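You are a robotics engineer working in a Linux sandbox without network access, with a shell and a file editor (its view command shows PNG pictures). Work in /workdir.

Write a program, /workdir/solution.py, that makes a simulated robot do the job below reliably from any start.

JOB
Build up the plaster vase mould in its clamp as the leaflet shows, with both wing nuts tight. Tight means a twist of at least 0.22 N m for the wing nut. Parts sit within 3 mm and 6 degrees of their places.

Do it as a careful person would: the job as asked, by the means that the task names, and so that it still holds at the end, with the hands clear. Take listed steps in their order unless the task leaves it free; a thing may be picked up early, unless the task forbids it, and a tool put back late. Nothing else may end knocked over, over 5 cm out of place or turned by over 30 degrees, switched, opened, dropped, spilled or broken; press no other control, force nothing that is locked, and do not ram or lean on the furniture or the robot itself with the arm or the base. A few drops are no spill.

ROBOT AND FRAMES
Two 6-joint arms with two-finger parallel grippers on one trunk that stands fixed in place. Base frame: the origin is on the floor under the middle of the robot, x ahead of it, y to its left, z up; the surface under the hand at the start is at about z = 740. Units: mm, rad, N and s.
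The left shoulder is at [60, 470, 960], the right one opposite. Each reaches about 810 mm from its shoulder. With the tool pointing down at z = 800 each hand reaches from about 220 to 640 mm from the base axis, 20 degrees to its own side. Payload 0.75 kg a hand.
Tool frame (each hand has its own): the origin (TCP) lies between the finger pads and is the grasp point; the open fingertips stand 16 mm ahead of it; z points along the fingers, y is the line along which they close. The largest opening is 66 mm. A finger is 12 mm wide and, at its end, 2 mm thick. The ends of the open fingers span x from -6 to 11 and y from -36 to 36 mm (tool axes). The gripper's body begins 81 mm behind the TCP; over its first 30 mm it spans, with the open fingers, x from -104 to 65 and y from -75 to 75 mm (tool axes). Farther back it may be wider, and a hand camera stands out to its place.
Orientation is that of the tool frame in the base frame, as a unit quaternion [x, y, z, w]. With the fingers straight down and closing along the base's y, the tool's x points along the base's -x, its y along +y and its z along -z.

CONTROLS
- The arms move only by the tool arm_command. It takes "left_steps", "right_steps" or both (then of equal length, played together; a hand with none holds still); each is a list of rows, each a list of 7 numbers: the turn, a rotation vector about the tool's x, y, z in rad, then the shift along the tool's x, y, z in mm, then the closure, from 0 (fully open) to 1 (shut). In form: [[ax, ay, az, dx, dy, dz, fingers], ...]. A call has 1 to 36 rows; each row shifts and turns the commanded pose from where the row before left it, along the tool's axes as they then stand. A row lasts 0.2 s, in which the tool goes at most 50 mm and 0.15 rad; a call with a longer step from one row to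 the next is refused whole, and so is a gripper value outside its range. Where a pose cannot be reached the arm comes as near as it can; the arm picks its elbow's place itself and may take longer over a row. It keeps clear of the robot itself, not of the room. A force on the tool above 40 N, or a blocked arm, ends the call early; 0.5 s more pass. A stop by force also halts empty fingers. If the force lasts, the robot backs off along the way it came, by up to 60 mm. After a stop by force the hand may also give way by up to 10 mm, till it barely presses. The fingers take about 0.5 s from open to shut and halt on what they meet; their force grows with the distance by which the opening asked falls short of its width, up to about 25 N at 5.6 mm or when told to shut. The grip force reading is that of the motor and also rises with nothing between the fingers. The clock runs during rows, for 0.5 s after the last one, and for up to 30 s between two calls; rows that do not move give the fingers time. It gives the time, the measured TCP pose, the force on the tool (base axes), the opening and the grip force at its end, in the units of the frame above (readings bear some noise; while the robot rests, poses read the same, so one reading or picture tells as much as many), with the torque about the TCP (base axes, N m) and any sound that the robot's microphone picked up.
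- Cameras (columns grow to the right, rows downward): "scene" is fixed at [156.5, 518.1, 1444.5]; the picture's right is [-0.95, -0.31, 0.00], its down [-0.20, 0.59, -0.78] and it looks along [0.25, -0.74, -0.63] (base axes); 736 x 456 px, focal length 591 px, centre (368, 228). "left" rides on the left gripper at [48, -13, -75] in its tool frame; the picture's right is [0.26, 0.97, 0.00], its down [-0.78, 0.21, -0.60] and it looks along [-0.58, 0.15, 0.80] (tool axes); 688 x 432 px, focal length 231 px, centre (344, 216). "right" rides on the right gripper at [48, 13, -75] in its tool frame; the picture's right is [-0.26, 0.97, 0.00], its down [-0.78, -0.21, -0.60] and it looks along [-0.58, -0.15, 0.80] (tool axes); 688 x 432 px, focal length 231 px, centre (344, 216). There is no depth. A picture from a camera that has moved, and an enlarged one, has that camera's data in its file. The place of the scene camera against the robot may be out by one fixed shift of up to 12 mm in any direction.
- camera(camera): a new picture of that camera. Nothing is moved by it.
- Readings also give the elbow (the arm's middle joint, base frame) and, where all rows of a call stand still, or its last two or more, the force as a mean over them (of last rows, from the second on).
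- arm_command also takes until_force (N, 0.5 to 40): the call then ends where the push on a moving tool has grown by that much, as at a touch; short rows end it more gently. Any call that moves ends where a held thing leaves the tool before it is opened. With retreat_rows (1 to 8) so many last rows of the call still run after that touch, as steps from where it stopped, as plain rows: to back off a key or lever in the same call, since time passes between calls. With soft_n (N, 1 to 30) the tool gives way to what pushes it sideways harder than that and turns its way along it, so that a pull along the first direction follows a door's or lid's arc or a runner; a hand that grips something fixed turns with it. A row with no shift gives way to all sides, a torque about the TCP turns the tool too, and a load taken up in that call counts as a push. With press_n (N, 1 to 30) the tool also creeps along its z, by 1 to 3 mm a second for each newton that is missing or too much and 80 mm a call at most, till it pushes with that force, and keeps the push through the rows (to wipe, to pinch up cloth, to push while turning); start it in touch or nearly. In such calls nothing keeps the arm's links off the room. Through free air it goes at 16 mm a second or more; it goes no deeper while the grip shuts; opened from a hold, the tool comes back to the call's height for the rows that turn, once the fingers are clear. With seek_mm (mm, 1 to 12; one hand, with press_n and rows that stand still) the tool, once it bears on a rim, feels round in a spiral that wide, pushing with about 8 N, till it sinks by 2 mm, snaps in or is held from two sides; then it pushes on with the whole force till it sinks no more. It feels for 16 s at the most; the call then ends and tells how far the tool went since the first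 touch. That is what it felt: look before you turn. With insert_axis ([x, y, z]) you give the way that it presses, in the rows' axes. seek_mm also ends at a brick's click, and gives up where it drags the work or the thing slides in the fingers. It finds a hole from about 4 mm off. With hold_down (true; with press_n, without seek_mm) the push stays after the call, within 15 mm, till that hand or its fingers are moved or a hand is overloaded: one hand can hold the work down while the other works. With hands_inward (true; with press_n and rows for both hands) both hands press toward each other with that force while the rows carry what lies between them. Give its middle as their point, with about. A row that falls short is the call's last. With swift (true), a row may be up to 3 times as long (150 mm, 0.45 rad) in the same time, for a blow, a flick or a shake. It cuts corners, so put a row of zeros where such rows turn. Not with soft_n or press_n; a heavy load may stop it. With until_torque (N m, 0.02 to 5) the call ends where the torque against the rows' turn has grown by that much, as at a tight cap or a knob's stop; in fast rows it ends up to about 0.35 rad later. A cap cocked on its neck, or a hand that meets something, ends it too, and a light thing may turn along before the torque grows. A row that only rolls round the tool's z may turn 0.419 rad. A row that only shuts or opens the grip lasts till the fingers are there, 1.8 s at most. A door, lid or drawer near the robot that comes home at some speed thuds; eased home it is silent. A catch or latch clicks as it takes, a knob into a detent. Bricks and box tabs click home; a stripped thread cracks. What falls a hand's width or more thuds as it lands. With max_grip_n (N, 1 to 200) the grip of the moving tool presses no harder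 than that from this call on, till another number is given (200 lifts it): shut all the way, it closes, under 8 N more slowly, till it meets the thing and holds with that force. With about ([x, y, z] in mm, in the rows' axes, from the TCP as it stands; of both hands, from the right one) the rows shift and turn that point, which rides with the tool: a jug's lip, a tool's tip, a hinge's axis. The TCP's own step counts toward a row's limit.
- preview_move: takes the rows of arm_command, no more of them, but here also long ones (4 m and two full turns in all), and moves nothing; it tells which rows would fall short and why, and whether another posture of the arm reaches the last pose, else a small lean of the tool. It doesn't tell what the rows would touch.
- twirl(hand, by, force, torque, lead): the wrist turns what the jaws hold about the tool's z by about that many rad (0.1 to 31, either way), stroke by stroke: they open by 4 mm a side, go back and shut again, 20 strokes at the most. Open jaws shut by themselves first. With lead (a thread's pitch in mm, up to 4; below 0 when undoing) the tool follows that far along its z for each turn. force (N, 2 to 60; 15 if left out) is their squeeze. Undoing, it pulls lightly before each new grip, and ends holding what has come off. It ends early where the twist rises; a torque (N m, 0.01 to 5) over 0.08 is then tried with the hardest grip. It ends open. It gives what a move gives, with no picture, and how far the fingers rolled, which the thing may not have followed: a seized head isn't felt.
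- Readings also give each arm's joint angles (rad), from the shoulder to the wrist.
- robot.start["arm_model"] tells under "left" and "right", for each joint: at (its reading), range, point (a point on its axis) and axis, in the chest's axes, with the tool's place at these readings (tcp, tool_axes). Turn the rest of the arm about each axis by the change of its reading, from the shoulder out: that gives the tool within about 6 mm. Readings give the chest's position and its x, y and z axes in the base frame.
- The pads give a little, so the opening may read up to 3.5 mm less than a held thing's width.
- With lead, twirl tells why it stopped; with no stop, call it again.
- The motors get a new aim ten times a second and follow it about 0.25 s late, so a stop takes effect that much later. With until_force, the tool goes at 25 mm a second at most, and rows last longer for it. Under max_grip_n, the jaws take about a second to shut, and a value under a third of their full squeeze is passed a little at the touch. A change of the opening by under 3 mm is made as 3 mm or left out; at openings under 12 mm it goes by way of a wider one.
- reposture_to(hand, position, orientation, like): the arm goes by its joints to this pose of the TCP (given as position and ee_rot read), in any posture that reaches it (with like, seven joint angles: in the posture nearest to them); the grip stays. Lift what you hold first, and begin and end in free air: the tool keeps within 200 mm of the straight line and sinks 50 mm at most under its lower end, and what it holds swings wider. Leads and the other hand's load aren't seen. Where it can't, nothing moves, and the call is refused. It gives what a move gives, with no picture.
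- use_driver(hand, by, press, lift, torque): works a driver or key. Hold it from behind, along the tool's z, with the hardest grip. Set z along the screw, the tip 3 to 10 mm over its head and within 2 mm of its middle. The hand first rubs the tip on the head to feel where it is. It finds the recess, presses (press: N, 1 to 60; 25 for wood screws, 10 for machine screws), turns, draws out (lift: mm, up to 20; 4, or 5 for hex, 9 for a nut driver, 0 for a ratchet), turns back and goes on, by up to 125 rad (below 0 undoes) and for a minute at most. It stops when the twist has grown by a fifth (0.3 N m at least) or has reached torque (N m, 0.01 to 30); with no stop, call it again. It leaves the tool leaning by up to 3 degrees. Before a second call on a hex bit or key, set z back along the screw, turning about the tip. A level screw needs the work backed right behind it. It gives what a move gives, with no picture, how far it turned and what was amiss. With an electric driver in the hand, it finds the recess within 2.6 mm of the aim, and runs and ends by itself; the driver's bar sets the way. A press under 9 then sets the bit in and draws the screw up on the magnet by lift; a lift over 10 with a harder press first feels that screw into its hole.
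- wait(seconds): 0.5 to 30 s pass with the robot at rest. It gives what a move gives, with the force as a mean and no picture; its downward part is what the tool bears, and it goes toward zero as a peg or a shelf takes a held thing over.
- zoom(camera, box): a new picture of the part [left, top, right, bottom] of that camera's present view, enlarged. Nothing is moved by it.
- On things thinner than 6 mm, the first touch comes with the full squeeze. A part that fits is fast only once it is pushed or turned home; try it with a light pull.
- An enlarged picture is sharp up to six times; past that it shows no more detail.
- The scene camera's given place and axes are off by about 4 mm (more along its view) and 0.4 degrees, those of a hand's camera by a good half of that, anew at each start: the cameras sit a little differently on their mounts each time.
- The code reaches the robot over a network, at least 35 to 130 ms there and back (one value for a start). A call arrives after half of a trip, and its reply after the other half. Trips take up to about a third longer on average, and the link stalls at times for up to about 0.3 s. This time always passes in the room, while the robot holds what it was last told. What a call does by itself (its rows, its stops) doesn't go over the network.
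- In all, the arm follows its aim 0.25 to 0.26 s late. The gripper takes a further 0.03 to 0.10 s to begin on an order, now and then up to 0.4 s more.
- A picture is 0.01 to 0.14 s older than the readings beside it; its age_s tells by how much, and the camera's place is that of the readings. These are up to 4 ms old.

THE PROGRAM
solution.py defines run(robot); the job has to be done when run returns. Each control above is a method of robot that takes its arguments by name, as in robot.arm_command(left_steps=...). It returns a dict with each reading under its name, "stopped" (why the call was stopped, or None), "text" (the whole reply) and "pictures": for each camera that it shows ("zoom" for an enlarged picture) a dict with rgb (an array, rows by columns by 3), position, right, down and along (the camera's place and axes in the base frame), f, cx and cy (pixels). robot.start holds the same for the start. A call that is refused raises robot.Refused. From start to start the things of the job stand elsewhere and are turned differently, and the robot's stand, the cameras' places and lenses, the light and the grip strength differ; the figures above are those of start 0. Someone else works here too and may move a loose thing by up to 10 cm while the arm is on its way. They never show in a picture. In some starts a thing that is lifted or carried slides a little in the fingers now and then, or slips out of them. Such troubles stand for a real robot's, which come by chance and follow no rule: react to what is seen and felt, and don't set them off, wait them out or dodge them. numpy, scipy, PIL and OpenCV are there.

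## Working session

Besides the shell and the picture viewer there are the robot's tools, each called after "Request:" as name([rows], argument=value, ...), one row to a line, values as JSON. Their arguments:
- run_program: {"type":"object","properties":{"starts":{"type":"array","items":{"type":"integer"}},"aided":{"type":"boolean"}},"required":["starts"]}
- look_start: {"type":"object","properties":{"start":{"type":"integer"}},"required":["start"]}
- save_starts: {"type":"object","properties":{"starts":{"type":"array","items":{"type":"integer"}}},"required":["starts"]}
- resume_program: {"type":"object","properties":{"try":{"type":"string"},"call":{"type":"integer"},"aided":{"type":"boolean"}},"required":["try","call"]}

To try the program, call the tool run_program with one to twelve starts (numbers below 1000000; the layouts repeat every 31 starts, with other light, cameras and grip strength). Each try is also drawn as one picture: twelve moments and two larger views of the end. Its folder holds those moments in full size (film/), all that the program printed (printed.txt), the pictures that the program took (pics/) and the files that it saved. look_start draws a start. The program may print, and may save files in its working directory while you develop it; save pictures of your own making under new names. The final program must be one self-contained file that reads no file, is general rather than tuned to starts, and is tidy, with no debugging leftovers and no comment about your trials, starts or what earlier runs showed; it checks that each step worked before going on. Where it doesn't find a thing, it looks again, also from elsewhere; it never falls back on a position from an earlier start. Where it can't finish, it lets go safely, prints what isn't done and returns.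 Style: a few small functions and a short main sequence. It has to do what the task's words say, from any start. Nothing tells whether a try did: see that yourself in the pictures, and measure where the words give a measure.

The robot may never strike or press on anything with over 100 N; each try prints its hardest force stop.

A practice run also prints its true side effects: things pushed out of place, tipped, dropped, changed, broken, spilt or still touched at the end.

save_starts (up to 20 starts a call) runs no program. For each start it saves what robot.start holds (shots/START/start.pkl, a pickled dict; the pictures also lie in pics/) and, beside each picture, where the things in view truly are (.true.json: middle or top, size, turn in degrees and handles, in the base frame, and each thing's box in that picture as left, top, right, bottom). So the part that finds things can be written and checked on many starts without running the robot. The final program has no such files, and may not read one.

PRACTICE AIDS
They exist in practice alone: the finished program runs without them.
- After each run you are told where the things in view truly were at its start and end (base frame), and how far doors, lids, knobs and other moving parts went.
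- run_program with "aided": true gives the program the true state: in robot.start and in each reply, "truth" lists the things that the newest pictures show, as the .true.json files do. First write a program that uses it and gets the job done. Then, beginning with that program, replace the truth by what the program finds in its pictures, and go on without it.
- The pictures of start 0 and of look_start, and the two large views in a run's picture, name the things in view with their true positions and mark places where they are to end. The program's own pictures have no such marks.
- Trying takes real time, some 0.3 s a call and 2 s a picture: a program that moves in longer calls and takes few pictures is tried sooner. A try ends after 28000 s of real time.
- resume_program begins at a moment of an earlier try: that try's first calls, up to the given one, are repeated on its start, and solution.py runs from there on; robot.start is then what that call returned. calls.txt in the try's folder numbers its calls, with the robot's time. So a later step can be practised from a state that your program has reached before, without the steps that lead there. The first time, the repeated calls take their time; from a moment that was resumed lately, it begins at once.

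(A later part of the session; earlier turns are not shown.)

Request:
run_program(starts=[34,37,38,39,46,47,48,10,11,12,14,18], aided=true)

```text
start 34: the program ran to its end; ended at 513 s after 218 calls; force stops 0; side effects: mould band is still touched; mould band does not stay where it was left; picture: runs/027_start34/film.png
truly, at the start (base frame, mm): plaster foot piece middle [553.0, -277.0, 754.0], turned -102.0 degrees; plaster mould half middle [548.0, 121.0, 780.0], turned -98.0 degrees; plaster mould half middle [465.0, 127.0, 780.0], turned 103.0 degrees; mould band middle [340.0, -315.0, 748.0], turned 19.0 degrees; plaster pouring collar middle [303.0, 187.0, 754.0], turned 4.0 degrees; clamp bar middle [317.0, -77.0, 747.0], turned -87.0 degrees; wing nut middle [311.0, 128.0, 748.0], turned 9.0 degrees; wing nut middle [383.0, 6.0, 748.0], turned 59.0 degrees; firing rod middle [405.0, 260.0, 763.0], turned 0.0 degrees; firing rod middle [405.0, 300.0, 763.0], turned 0.0 degrees; drilled post middle [545.0, 300.0, 838.0], turned -90.0 degrees; firing rod middle [405.0, 340.0, 763.0], turned 0.0 degrees; rod rest middle [450.0, 300.0, 753.0], turned -90.0 degrees; mould leaflet middle [722.0, -130.0, 873.0], turned -90.0 degrees; square foot middle [470.0, 460.0, 759.0], turned -90.0 degrees
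truly, at the end (base frame, mm): plaster foot piece middle [490.0, -80.0, 772.0], turned -90.0 degrees; plaster mould half middle [509.0, -80.0, 816.0], turned -90.0 degrees; plaster mould half middle [472.0, -80.0, 816.0], turned 90.0 degrees; mould band middle [490.0, -80.0, 867.0], turned 90.0 degrees; plaster pouring collar middle [303.0, 187.0, 754.0], turned 4.0 degrees; clamp bar middle [317.0, -77.0, 747.0], turned -87.0 degrees; wing nut middle [311.0, 128.0, 748.0], turned 9.0 degrees; wing nut middle [383.0, 6.0, 748.0], turned 59.0 degrees; mould leaflet middle [722.0, -130.0, 873.0], turned -90.0 degrees; firing rod middle [405.0, 260.0, 763.0], turned 0.0 degrees; firing rod middle [405.0, 340.0, 763.0], turned 0.0 degrees; firing rod middle [405.0, 300.0, 763.0], turned 0.0 degrees; drilled post middle [545.0, 300.0, 838.0], turned -90.0 degrees; rod rest middle [450.0, 300.0, 753.0], turned -90.0 degrees; square foot middle [470.0, 460.0, 759.0], turned -90.0 degrees
solution.py:1464: RuntimeWarning: Mean of empty slice.
  arm.sink(heights().mean() - height)
  ret = ret.dtype.type(ret / rcount)
                                ~~~^^^^^^^^^^^^^^^^
ValueError: cannot convert float NaN to integer

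start 37: the program ran to its end; ended at 537 s after 242 calls; force stops 0; side effects: mould band is still touched; picture: runs/027_start37/film.png
truly, at the start (base frame, mm): plaster foot piece middle [565.0, -282.0, 754.0], turned -29.0 degrees; plaster mould half middle [385.0, -100.0, 780.0], turned -97.0 degrees; plaster mould half middle [458.0, 117.0, 780.0], turned 118.0 degrees; mould band middle [360.0, -263.0, 748.0], turned -149.0 degrees; plaster pouring collar middle [332.0, 184.0, 754.0], turned -161.0 degrees; clamp bar middle [309.0, -67.0, 747.0], turned -94.0 degrees; wing nut middle [622.0, 86.0, 748.0], turned -74.0 degrees; wing nut middle [573.0, -71.0, 748.0], turned -6.0 degrees; firing rod middle [405.0, 261.0, 763.0], turned 0.0 degrees; firing rod middle [405.0, 301.0, 763.0], turned 0.0 degrees; drilled post middle [545.0, 300.0, 838.0], turned -90.0 degrees; firing rod middle [405.0, 341.0, 763.0], turned 0.0 degrees; rod rest middle [450.0, 300.0, 753.0], turned -90.0 degrees; square foot middle [470.0, 460.0, 759.0], turned -90.0 degrees
truly, at the end (base frame, mm): plaster foot piece middle [491.0, -79.0, 772.0], turned 90.0 degrees; plaster mould half middle [473.0, -79.0, 816.0], turned 90.0 degrees; plaster mould half middle [510.0, -79.0, 816.0], turned -90.0 degrees; mould band middle [491.0, -79.0, 867.0], turned 90.0 degrees; plaster pouring collar middle [332.0, 184.0, 754.0], turned -161.0 degrees; clamp bar middle [309.0, -67.0, 747.0], turned -94.0 degrees; wing nut middle [298.0, 96.0, 748.0], turned 29.0 degrees; wing nut middle [367.0, 55.0, 748.0], turned 5.0 degrees; mould leaflet middle [764.0, -130.0, 873.0], turned -90.0 degrees; firing rod middle [405.0, 261.0, 763.0], turned 0.0 degrees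; firing rod middle [405.0, 341.0, 763.0], turned 0.0 degrees; firing rod middle [405.0, 301.0, 763.0], turned 0.0 degrees; drilled post middle [545.0, 300.0, 838.0], turned -90.0 degrees; rod rest middle [450.0, 300.0, 753.0], turned -90.0 degrees; square foot middle [470.0, 460.0, 759.0], turned -90.0 degrees
truly, parts that move: brown post carton front top flap turns from 90 (shut) to 0 (open) degrees: 0 at the start, 0 to 0 on the way, 0 at the end
solution.py:1464: RuntimeWarning: Mean of empty slice.
  arm.sink(heights().mean() - height)
  ret = ret.dtype.type(ret / rcount)
                                ~~~^^^^^^^^^^^^^^^^
ValueError: cannot convert float NaN to integer

start 38: the program ran to its end; ended at 657 s after 304 calls; force stops 0; side effects: mould band is still touched; picture: runs/027_start38/film.png
truly, at the start (base frame, mm): plaster foot piece middle [580.0, -94.0, 754.0], turned 96.0 degrees; plaster mould half middle [538.0, 261.0, 780.0], turned 175.0 degrees; plaster mould half middle [340.0, 312.0, 780.0], turned -46.0 degrees; mould band middle [419.0, -123.0, 748.0], turned 99.0 degrees; plaster pouring collar middle [397.0, 55.0, 754.0], turned 67.0 degrees; clamp bar middle [311.0, 100.0, 747.0], turned -91.0 degrees; wing nut middle [429.0, 250.0, 748.0], turned -31.0 degrees; wing nut middle [386.0, 199.0, 748.0], turned -12.0 degrees; firing rod middle [405.0, 411.0, 763.0], turned 0.0 degrees; drilled post middle [545.0, 450.0, 838.0], turned -90.0 degrees; firing rod middle [405.0, 451.0, 763.0], turned 0.0 degrees; firing rod middle [405.0, 491.0, 763.0], turned 0.0 degrees; rod rest middle [450.0, 450.0, 753.0], turned -90.0 degrees; square foot middle [470.0, 610.0, 759.0], turned -90.0 degrees
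truly, at the end (base frame, mm): plaster foot piece middle [491.0, 70.0, 772.0], turned 90.0 degrees; plaster mould half middle [509.0, 69.0, 816.0], turned -90.0 degrees; plaster mould half middle [473.0, 70.0, 816.0], turned 90.0 degrees; mould band middle [492.0, 70.0, 868.0], turned 90.0 degrees; plaster pouring collar middle [397.0, 55.0, 754.0], turned 67.0 degrees; clamp bar middle [295.0, -129.0, 747.0], turned 91.0 degrees; wing nut middle [429.0, 250.0, 748.0], turned -31.0 degrees; mould leaflet middle [781.0, 9.0, 873.0], turned -91.0 degrees; firing rod middle [405.0, 411.0, 763.0], turned 0.0 degrees; firing rod middle [405.0, 451.0, 763.0], turned 0.0 degrees; drilled post middle [545.0, 450.0, 838.0], turned -90.0 degrees; rod rest middle [450.0, 450.0, 753.0], turned -90.0 degrees; firing rod middle [405.0, 491.0, 763.0], turned 0.0 degrees
solution.py:1464: RuntimeWarning: Mean of empty slice.
  arm.sink(heights().mean() - height)
  ret = ret.dtype.type(ret / rcount)
                                ~~~^^^^^^^^^^^^^^^^
ValueError: cannot convert float NaN to integer

start 39: the program ran to its end; ended at 383 s after 117 calls; force stops 0; side effects: none; picture: runs/027_start39/film.png
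truly, at the start (base frame, mm): plaster foot piece middle [517.0, -268.0, 754.0], turned -8.0 degrees; plaster mould half middle [591.0, 111.0, 780.0], turned 144.0 degrees; plaster mould half middle [383.0, 50.0, 780.0], turned 86.0 degrees; mould band middle [335.0, -303.0, 748.0], turned 89.0 degrees; plaster pouring collar middle [381.0, -125.0, 754.0], turned 122.0 degrees; clamp bar middle [304.0, -109.0, 747.0], turned -90.0 degrees; wing nut middle [594.0, -169.0, 748.0], turned -162.0 degrees; wing nut middle [429.0, -303.0, 748.0], turned -93.0 degrees; firing rod middle [405.0, 261.0, 763.0], turned 0.0 degrees; firing rod middle [405.0, 301.0, 763.0], turned 0.0 degrees; drilled post middle [545.0, 300.0, 838.0], turned -90.0 degrees; firing rod middle [405.0, 341.0, 763.0], turned 0.0 degrees; rod rest middle [450.0, 300.0, 753.0], turned -90.0 degrees
truly, at the end (base frame, mm): plaster foot piece middle [406.0, -64.0, 764.0], turned 157.0 degrees; plaster mould half middle [591.0, 111.0, 780.0], turned 144.0 degrees; plaster mould half middle [383.0, 51.0, 780.0], turned 86.0 degrees; mould band middle [335.0, -303.0, 748.0], turned 89.0 degrees; plaster pouring collar middle [380.0, -126.0, 754.0], turned 122.0 degrees; clamp bar middle [304.0, -109.0, 747.0], turned -90.0 degrees; wing nut middle [402.0, -229.0, 748.0], turned 177.0 degrees; wing nut middle [429.0, -303.0, 748.0], turned -93.0 degrees; drilled post middle [545.0, 300.0, 838.0], turned -90.0 degrees; rod rest middle [450.0, 300.0, 753.0], turned -90.0 degrees
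Not finished: the foot piece was not found. Not in place: bar, band, foot piece, mould half, mould half, collar, wing nut, wing nut. The wing nuts are not both tight.

start 46: the program ran to its end; ended at 435 s after 219 calls; force stops 0; side effects: mould band is still touched; picture: runs/027_start46/film.png
truly, at the start (base frame, mm): plaster foot piece middle [536.0, -151.0, 754.0], turned -25.0 degrees; plaster mould half middle [516.0, 210.0, 780.0], turned 60.0 degrees; plaster mould half middle [388.0, 187.0, 780.0], turned -25.0 degrees; mould band middle [343.0, -164.0, 748.0], turned -87.0 degrees; plaster pouring collar middle [378.0, 287.0, 754.0], turned -114.0 degrees; clamp bar middle [302.0, 10.0, 747.0], turned -83.0 degrees; wing nut middle [306.0, -244.0, 748.0], turned 0.0 degrees; wing nut middle [301.0, 166.0, 748.0], turned -2.0 degrees; firing rod middle [405.0, 360.0, 763.0], turned 0.0 degrees; firing rod middle [405.0, 400.0, 763.0], turned 0.0 degrees
truly, at the end (base frame, mm): plaster foot piece middle [491.0, 20.0, 772.0], turned 90.0 degrees; plaster mould half middle [509.0, 20.0, 816.0], turned -90.0 degrees; plaster mould half middle [473.0, 20.0, 816.0], turned 89.0 degrees; mould band middle [491.0, 21.0, 869.0], turned 90.0 degrees; plaster pouring collar middle [378.0, 287.0, 754.0], turned -114.0 degrees; clamp bar middle [302.0, 10.0, 747.0], turned -83.0 degrees; wing nut middle [306.0, -244.0, 748.0], turned 0.0 degrees; wing nut middle [301.0, 166.0, 748.0], turned -2.0 degrees; mould leaflet middle [739.0, -35.0, 873.0], turned -90.0 degrees; firing rod middle [405.0, 360.0, 763.0], turned 0.0 degrees; firing rod middle [405.0, 400.0, 763.0], turned 0.0 degrees; firing rod middle [405.0, 440.0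, 763.0], turned 0.0 degrees; drilled post middle [545.0, 400.0, 838.0], turned -90.0 degrees; rod rest middle [450.0, 400.0, 753.0], turned -90.0 degrees; square foot middle [470.0, 560.0, 759.0], turned -90.0 degrees
solution.py:1464: RuntimeWarning: Mean of empty slice.
  arm.sink(heights().mean() - height)
  ret = ret.dtype.type(ret / rcount)
                                ~~~^^^^^^^^^^^^^^^^
ValueError: cannot convert float NaN to integer

start 47: the program ran to its end; ended at 398 s after 166 calls; force stops 0; side effects: mould band is still touched; picture: runs/027_start47/film.png
truly, at the start (base frame, mm): plaster foot piece middle [523.0, -118.0, 754.0], turned 98.0 degrees; plaster mould half middle [470.0, 284.0, 780.0], turned 147.0 degrees; plaster mould half middle [515.0, 196.0, 780.0], turned 176.0 degrees; mould band middle [319.0, -112.0, 748.0], turned 23.0 degrees; plaster pouring collar middle [282.0, 277.0, 754.0], turned 3.0 degrees; clamp bar middle [276.0, 85.0, 747.0], turned -90.0 degrees; wing nut middle [338.0, 45.0, 748.0], turned 168.0 degrees; wing nut middle [564.0, -1.0, 748.0], turned 112.0 degrees; drilled post middle [495.0, 450.0, 838.0], turned -90.0 degrees; firing rod middle [355.0, 410.0, 763.0], turned 0.0 degrees; firing rod middle [355.0, 450.0, 763.0], turned 0.0 degrees; mould leaflet middle [697.0, 9.0, 873.0], turned -89.0 degrees; rod rest middle [400.0, 450.0, 753.0], turned -90.0 degrees; firing rod middle [355.0, 490.0, 763.0], turned 0.0 degrees
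truly, at the end (base frame, mm): plaster foot piece middle [440.0, 69.0, 772.0], turned -90.0 degrees; plaster mould half middle [422.0, 69.0, 816.0], turned 90.0 degrees; plaster mould half middle [459.0, 69.0, 816.0], turned -90.0 degrees; mould band middle [441.0, 70.0, 867.0], turned 90.0 degrees; plaster pouring collar middle [282.0, 277.0, 754.0], turned 3.0 degrees; clamp bar middle [276.0, 85.0, 747.0], turned -90.0 degrees; wing nut middle [564.0, -1.0, 748.0], turned 112.0 degrees; mould leaflet middle [697.0, 9.0, 873.0], turned -89.0 degrees; firing rod middle [355.0, 410.0, 763.0], turned 0.0 degrees; firing rod middle [355.0, 450.0, 763.0], turned 0.0 degrees; firing rod middle [355.0, 490.0, 763.0], turned 0.0 degrees; drilled post middle [495.0, 450.0, 838.0], turned -90.0 degrees; rod rest middle [400.0, 450.0, 753.0], turned -90.0 degrees; square foot middle [420.0, 610.0, 759.0], turned -90.0 degrees
truly, parts that move: slab roller bed slides from 0 (shut) to 480 (open) mm: 0 at the start, 0 to 0 on the way, 0 at the end; brown post carton left top flap turns from 90 (shut) to 0 (open) degrees: 0 at the start, 0 to 0 on the way, 0 at the end
solution.py:1464: RuntimeWarning: Mean of empty slice.
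  arm.sink(heights().mean() - height)
  ret = ret.dtype.type(ret / rcount)
                                ~~~^^^^^^^^^^^^^^^^
ValueError: cannot convert float NaN to integer

start 48: the program ran to its end; ended at 408 s after 127 calls; force stops 0; side effects: none; picture: runs/027_start48/film.png
truly, at the start (base frame, mm): plaster foot piece middle [628.0, -331.0, 754.0], turned -51.0 degrees; plaster mould half middle [668.0, 120.0, 780.0], turned -96.0 degrees; plaster mould half middle [531.0, 124.0, 780.0], turned -73.0 degrees; mould band middle [476.0, -299.0, 748.0], turned -97.0 degrees; plaster pouring collar middle [430.0, 131.0, 754.0], turned -170.0 degrees; clamp bar middle [384.0, -100.0, 747.0], turned 68.0 degrees; wing nut middle [401.0, 49.0, 748.0], turned -84.0 degrees; wing nut middle [365.0, -259.0, 748.0], turned -52.0 degrees; firing rod middle [455.0, 211.0, 763.0], turned 0.0 degrees; firing rod middle [455.0, 251.0, 763.0], turned 0.0 degrees; firing rod middle [455.0, 291.0, 763.0], turned 0.0 degrees; rod rest middle [500.0, 250.0, 753.0], turned -90.0 degrees; drilled post middle [595.0, 250.0, 838.0], turned -90.0 degrees
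truly, at the end (base frame, mm): plaster foot piece middle [540.0, -129.0, 772.0], turned -90.0 degrees; plaster mould half middle [705.0, 128.0, 785.0], turned -97.0 degrees; plaster mould half middle [531.0, 124.0, 780.0], turned -73.0 degrees; mould band middle [476.0, -299.0, 748.0], turned -97.0 degrees; plaster pouring collar middle [430.0, 131.0, 754.0], turned -170.0 degrees; clamp bar middle [384.0, -100.0, 747.0], turned 68.0 degrees; wing nut middle [401.0, 49.0, 748.0], turned -84.0 degrees; wing nut middle [365.0, -259.0, 748.0], turned -52.0 degrees; firing rod middle [455.0, 211.0, 763.0], turned 0.0 degrees
Not finished: the mould half was not found. Not in place: bar, band, mould half, mould half, collar, wing nut, wing nut. The wing nuts are not both tight.

start 10: the program ran to its end; ended at 897 s after 462 calls; force stops 0; side effects: none; picture: runs/027_start10/film.png
truly, at the start (base frame, mm): plaster foot piece middle [567.0, -197.0, 754.0], turned -106.0 degrees; plaster mould half middle [566.0, 163.0, 780.0], turned 149.0 degrees; plaster mould half middle [451.0, 273.0, 780.0], turned 124.0 degrees; mould band middle [396.0, -195.0, 748.0], turned 100.0 degrees; plaster pouring collar middle [318.0, 186.0, 754.0], turned -75.0 degrees; clamp bar middle [330.0, 6.0, 747.0], turned -105.0 degrees; wing nut middle [367.0, 273.0, 748.0], turned 74.0 degrees; wing nut middle [417.0, 126.0, 748.0], turned 51.0 degrees; firing rod middle [405.0, 360.0, 763.0], turned 0.0 degrees; drilled post middle [545.0, 400.0, 838.0], turned -90.0 degrees; firing rod middle [405.0, 400.0, 763.0], turned 0.0 degrees; firing rod middle [405.0, 440.0, 763.0], turned 0.0 degrees; rod rest middle [450.0, 400.0, 753.0], turned -90.0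 degrees
truly, at the end (base frame, mm): plaster foot piece middle [491.0, 21.0, 772.0], turned -90.0 degrees; plaster mould half middle [559.0, 220.0, 780.0], turned 30.0 degrees; plaster mould half middle [451.0, 273.0, 780.0], turned 124.0 degrees; mould band middle [396.0, -195.0, 748.0], turned 100.0 degrees; plaster pouring collar middle [318.0, 186.0, 754.0], turned -75.0 degrees; clamp bar middle [330.0, 6.0, 747.0], turned -105.0 degrees; wing nut middle [367.0, 273.0, 748.0], turned 74.0 degrees; wing nut middle [417.0, 126.0, 748.0], turned 51.0 degrees; firing rod middle [405.0, 400.0, 763.0], turned 0.0 degrees; firing rod middle [405.0, 360.0, 763.0], turned 0.0 degrees; firing rod middle [405.0, 440.0, 763.0], turned 0.0 degrees; drilled post middle [545.0, 400.0, 838.0], turned -90.0 degrees; rod rest middle [450.0, 400.0, 753.0], turned -90.0 degrees; square foot middle [470.0, 560.0, 759.0], turned -90.0 degrees
Not finished: the mould half does not get to its place. Not in place: bar, band, mould half, mould half, collar, wing nut, wing nut. The wing nuts are not both tight.

start 11: the program ran to its end; ended at 738 s after 351 calls; force stops 0; side effects: mould band is still touched; picture: runs/027_start11/film.png
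truly, at the start (base frame, mm): plaster foot piece middle [500.0, -226.0, 754.0], turned -127.0 degrees; plaster mould half middle [444.0, 186.0, 780.0], turned -54.0 degrees; plaster mould half middle [535.0, -44.0, 780.0], turned 76.0 degrees; mould band middle [343.0, -219.0, 748.0], turned 94.0 degrees; plaster pouring collar middle [306.0, 157.0, 754.0], turned 11.0 degrees; clamp bar middle [255.0, -26.0, 747.0], turned -84.0 degrees; wing nut middle [302.0, 229.0, 748.0], turned 74.0 degrees; wing nut middle [244.0, -253.0, 748.0], turned -103.0 degrees; drilled post middle [495.0, 350.0, 838.0], turned -90.0 degrees; firing rod middle [355.0, 311.0, 763.0], turned 0.0 degrees; firing rod middle [355.0, 351.0, 763.0], turned 0.0 degrees; rod rest middle [400.0, 350.0, 753.0], turned -90.0 degrees; firing rod middle [355.0, 391.0, 763.0], turned 0.0 degrees; mould leaflet middle [689.0, -85.0, 873.0], turned -90.0 degrees; square foot middle [420.0, 510.0, 759.0], turned -90.0 degrees; carton leaflet middle [711.0, 360.0, 873.0], turned 90.0 degrees
truly, at the end (base frame, mm): plaster foot piece middle [441.0, -31.0, 772.0], turned -90.0 degrees; plaster mould half middle [422.0, -30.0, 816.0], turned 91.0 degrees; plaster mould half middle [460.0, -31.0, 816.0], turned -90.0 degrees; mould band middle [442.0, -30.0, 868.0], turned -89.0 degrees; plaster pouring collar middle [306.0, 157.0, 754.0], turned 11.0 degrees; clamp bar middle [255.0, -26.0, 747.0], turned -84.0 degrees; wing nut middle [302.0, 229.0, 748.0], turned 74.0 degrees; wing nut middle [244.0, -253.0, 748.0], turned -103.0 degrees; mould leaflet middle [689.0, -85.0, 873.0], turned -90.0 degrees; firing rod middle [355.0, 391.0, 763.0], turned 0.0 degrees; firing rod middle [355.0,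 351.0, 763.0], turned 0.0 degrees; firing rod middle [355.0, 311.0, 763.0], turned 0.0 degrees; drilled post middle [495.0, 350.0, 838.0], turned -90.0 degrees; rod rest middle [400.0, 350.0, 753.0], turned -90.0 degrees; square foot middle [420.0, 510.0, 759.0], turned -90.0 degrees
solution.py:1464: RuntimeWarning: Mean of empty slice.
  arm.sink(heights().mean() - height)
  ret = ret.dtype.type(ret / rcount)
                                ~~~^^^^^^^^^^^^^^^^
ValueError: cannot convert float NaN to integer

start 12: the program ran to its end; ended at 529 s after 261 calls; force stops 0; side effects: mould band is still touched; picture: runs/027_start12/film.png
truly, at the start (base frame, mm): plaster foot piece middle [524.0, -260.0, 754.0], turned -89.0 degrees; plaster mould half middle [496.0, 165.0, 780.0], turned 21.0 degrees; plaster mould half middle [403.0, 105.0, 780.0], turned 86.0 degrees; mould band middle [385.0, -285.0, 748.0], turned -73.0 degrees; plaster pouring collar middle [304.0, 157.0, 754.0], turned 105.0 degrees; clamp bar middle [358.0, -78.0, 747.0], turned -93.0 degrees; wing nut middle [621.0, -192.0, 748.0], turned -83.0 degrees; wing nut middle [581.0, -129.0, 748.0], turned -82.0 degrees; firing rod middle [405.0, 261.0, 763.0], turned 0.0 degrees; firing rod middle [405.0, 301.0, 763.0], turned 0.0 degrees; drilled post middle [545.0, 300.0, 838.0], turned -90.0 degrees; firing rod middle [405.0, 341.0, 763.0], turned 0.0 degrees; rod rest middle [450.0, 300.0, 753.0], turned -90.0 degrees
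truly, at the end (base frame, mm): plaster foot piece middle [490.0, -79.0, 772.0], turned -90.0 degrees; plaster mould half middle [509.0, -79.0, 816.0], turned -90.0 degrees; plaster mould half middle [473.0, -79.0, 816.0], turned 90.0 degrees; mould band middle [491.0, -78.0, 868.0], turned 90.0 degrees; plaster pouring collar middle [304.0, 157.0, 754.0], turned 105.0 degrees; clamp bar middle [358.0, -78.0, 747.0], turned -93.0 degrees; wing nut middle [288.0, -6.0, 748.0], turned -120.0 degrees; wing nut middle [295.0, -230.0, 748.0], turned -180.0 degrees; mould leaflet middle [767.0, -136.0, 873.0], turned -91.0 degrees; firing rod middle [405.0, 261.0, 763.0], turned 0.0 degrees; firing rod middle [405.0, 341.0, 763.0], turned 0.0 degrees; firing rod middle [405.0, 301.0, 763.0], turned 0.0 degrees; drilled post middle [545.0, 300.0, 838.0], turned -90.0 degrees; rod rest middle [450.0, 300.0, 753.0], turned -90.0 degrees; square foot middle [470.0, 460.0, 759.0], turned -90.0 degrees
solution.py:1464: RuntimeWarning: Mean of empty slice.
  arm.sink(heights().mean() - height)
  ret = ret.dtype.type(ret / rcount)
                                ~~~^^^^^^^^^^^^^^^^
ValueError: cannot convert float NaN to integer

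start 14: the program ran to its end; ended at 774 s after 381 calls; force stops 0; side effects: mould band is still touched; mould band does not stay where it was left; picture: runs/027_start14/film.png
truly, at the start (base frame, mm): plaster foot piece middle [477.0, -275.0, 754.0], turned 160.0 degrees; plaster mould half middle [480.0, 195.0, 780.0], turned -179.0 degrees; plaster mould half middle [425.0, 109.0, 780.0], turned 66.0 degrees; mould band middle [280.0, -277.0, 748.0], turned -176.0 degrees; plaster pouring collar middle [326.0, 109.0, 754.0], turned -157.0 degrees; clamp bar middle [306.0, -68.0, 747.0], turned -106.0 degrees; wing nut middle [562.0, -86.0, 748.0], turned 104.0 degrees; wing nut middle [514.0, 82.0, 748.0], turned 144.0 degrees; firing rod middle [355.0, 261.0, 763.0], turned 0.0 degrees; drilled post middle [495.0, 300.0, 838.0], turned -90.0 degrees; firing rod middle [355.0, 301.0, 763.0], turned 0.0 degrees; rod rest middle [400.0, 300.0, 753.0], turned -90.0 degrees; firing rod middle [355.0, 341.0, 763.0], turned 0.0 degrees; mould leaflet middle [716.0, -137.0, 873.0], turned -88.0 degrees; square foot middle [420.0, 460.0, 759.0], turned -90.0 degrees
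truly, at the end (base frame, mm): plaster foot piece middle [440.0, -81.0, 772.0], turned -90.0 degrees; plaster mould half middle [459.0, -80.0, 816.0], turned -90.0 degrees; plaster mould half middle [423.0, -81.0, 816.0], turned 90.0 degrees; mould band middle [442.0, -79.0, 869.0], turned -90.0 degrees; plaster pouring collar middle [367.0, 176.0, 754.0], turned -147.0 degrees; clamp bar middle [306.0, -68.0, 747.0], turned -106.0 degrees; wing nut middle [573.0, -85.0, 747.0], turned 108.0 degrees; wing nut middle [268.0, 77.0, 748.0], turned -127.0 degrees; mould leaflet middle [716.0, -137.0, 873.0], turned -88.0 degrees; firing rod middle [355.0, 341.0, 763.0], turned 0.0 degrees; firing rod middle [355.0, 261.0, 763.0], turned 0.0 degrees; firing rod middle [355.0, 301.0, 763.0], turned 0.0 degrees; square foot middle [420.0, 460.0, 759.0], turned -90.0 degrees; drilled post middle [495.0, 300.0, 838.0], turned -90.0 degrees; rod rest middle [400.0, 300.0, 753.0], turned -90.0 degrees; bead board middle [400.0, 630.0, 746.0], turned -90.0 degrees
solution.py:1464: RuntimeWarning: Mean of empty slice.
  arm.sink(heights().mean() - height)
  ret = ret.dtype.type(ret / rcount)
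                                ~~~^^^^^^^^^^^^^^^^
ValueError: cannot convert float NaN to integer

start 18: the program ran to its end; ended at 558 s after 243 calls; force stops 0; side effects: mould band is still touched; picture: runs/027_start18/film.png
truly, at the start (base frame, mm): plaster foot piece middle [473.0, -347.0, 754.0], turned -180.0 degrees; plaster mould half middle [539.0, 79.0, 780.0], turned 140.0 degrees; plaster mould half middle [398.0, 50.0, 780.0], turned -85.0 degrees; mould band middle [292.0, -297.0, 748.0], turned -83.0 degrees; plaster pouring collar middle [559.0, -119.0, 754.0], turned -9.0 degrees; clamp bar middle [258.0, -58.0, 747.0], turned -97.0 degrees; wing nut middle [308.0, -200.0, 748.0], turned 60.0 degrees; wing nut middle [334.0, 110.0, 748.0], turned -108.0 degrees; firing rod middle [355.0, 210.0, 763.0], turned 0.0 degrees; drilled post middle [495.0, 250.0, 838.0], turned -90.0 degrees; firing rod middle [355.0, 250.0, 763.0], turned 0.0 degrees; rod rest middle [400.0, 250.0, 753.0], turned -90.0 degrees; firing rod middle [355.0, 290.0, 763.0], turned 0.0 degrees
truly, at the end (base frame, mm): plaster foot piece middle [439.0, -131.0, 772.0], turned -90.0 degrees; plaster mould half middle [458.0, -131.0, 816.0], turned -90.0 degrees; plaster mould half middle [422.0, -131.0, 816.0], turned 90.0 degrees; mould band middle [441.0, -131.0, 869.0], turned 90.0 degrees; plaster pouring collar middle [319.0, -138.0, 754.0], turned 6.0 degrees; clamp bar middle [258.0, -58.0, 747.0], turned -97.0 degrees; wing nut middle [308.0, -200.0, 748.0], turned 60.0 degrees; wing nut middle [334.0, 110.0, 748.0], turned -108.0 degrees; mould leaflet middle [704.0, -191.0, 873.0], turned -90.0 degrees; firing rod middle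 [355.0, 290.0, 763.0], turned 0.0 degrees; firing rod middle [355.0, 210.0, 763.0], turned 0.0 degrees; firing rod middle [355.0, 250.0, 763.0], turned 0.0 degrees; square foot middle [420.0, 410.0, 759.0], turned -90.0 degrees; drilled post middle [495.0, 250.0, 838.0], turned -90.0 degrees; rod rest middle [400.0, 250.0, 753.0], turned -90.0 degrees; bead board middle [400.0, 580.0, 746.0], turned -90.0 degrees
solution.py:1464: RuntimeWarning: Mean of empty slice.
  arm.sink(heights().mean() - height)
  ret = ret.dtype.type(ret / rcount)
                                ~~~^^^^^^^^^^^^^^^^
ValueError: cannot convert float NaN to integer
```

```bash
cd /workdir && ls && wc -l src/*.py && cat build.sh && cat dev/sum.sh && ls runs 2>/dev/null | tail -30
```

```text
bak
build.sh
dev
pics
runs
shots
solution.py
src
start0
   96 src/s1_geom.py
  212 src/s2_shapes.py
  187 src/s3_arm.py
  119 src/s4_vision.py
  154 src/s5_world.py
   90 src/s6_search.py
  302 src/s7_plan.py
  492 src/s8_skills.py
   98 src/s9_main.py
 1750 total
#!/bin/bash
cd /workdir; cat src/s[0-9]*.py "$@" > solution.py; python3 -c "import ast;ast.parse(open('solution.py').read())"; python3 -m pyflakes solution.py 2>/dev/null | head; wc -l solution.py
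#!/bin/bash
# one line per run: parts with their calls, troubles
for d in "$@"; do echo "== $d"; awk '/ BRING | SCREW /{printf "%s %s%s ", $1, ($2=="SCREW"?"SCREW":$3), ""} / sits .*False/{printf "\n   %s\n", $0} /TROUBLE|STOPPED|TEXT|DONE|FAILED|^Trouble|Error/{if ($0 !~ /twist|torque/) printf "\n   %s\n", substr($0,1,130)}' /workdir/runs/$d/log.txt | grep -v '^ *$' | uniq; echo; done
022_start3
022_start4
022_start9
023_start17
024_start0
024_start1
024_start15
024_start16
024_start17
024_start2
024_start3
024_start5
024_start6
024_start7
024_start8
024_start9
025_start8
026_start16
027_start10
027_start11
027_start12
027_start14
027_start18
027_start34
027_start37
027_start38
027_start39
027_start46
027_start47
027_start48
```

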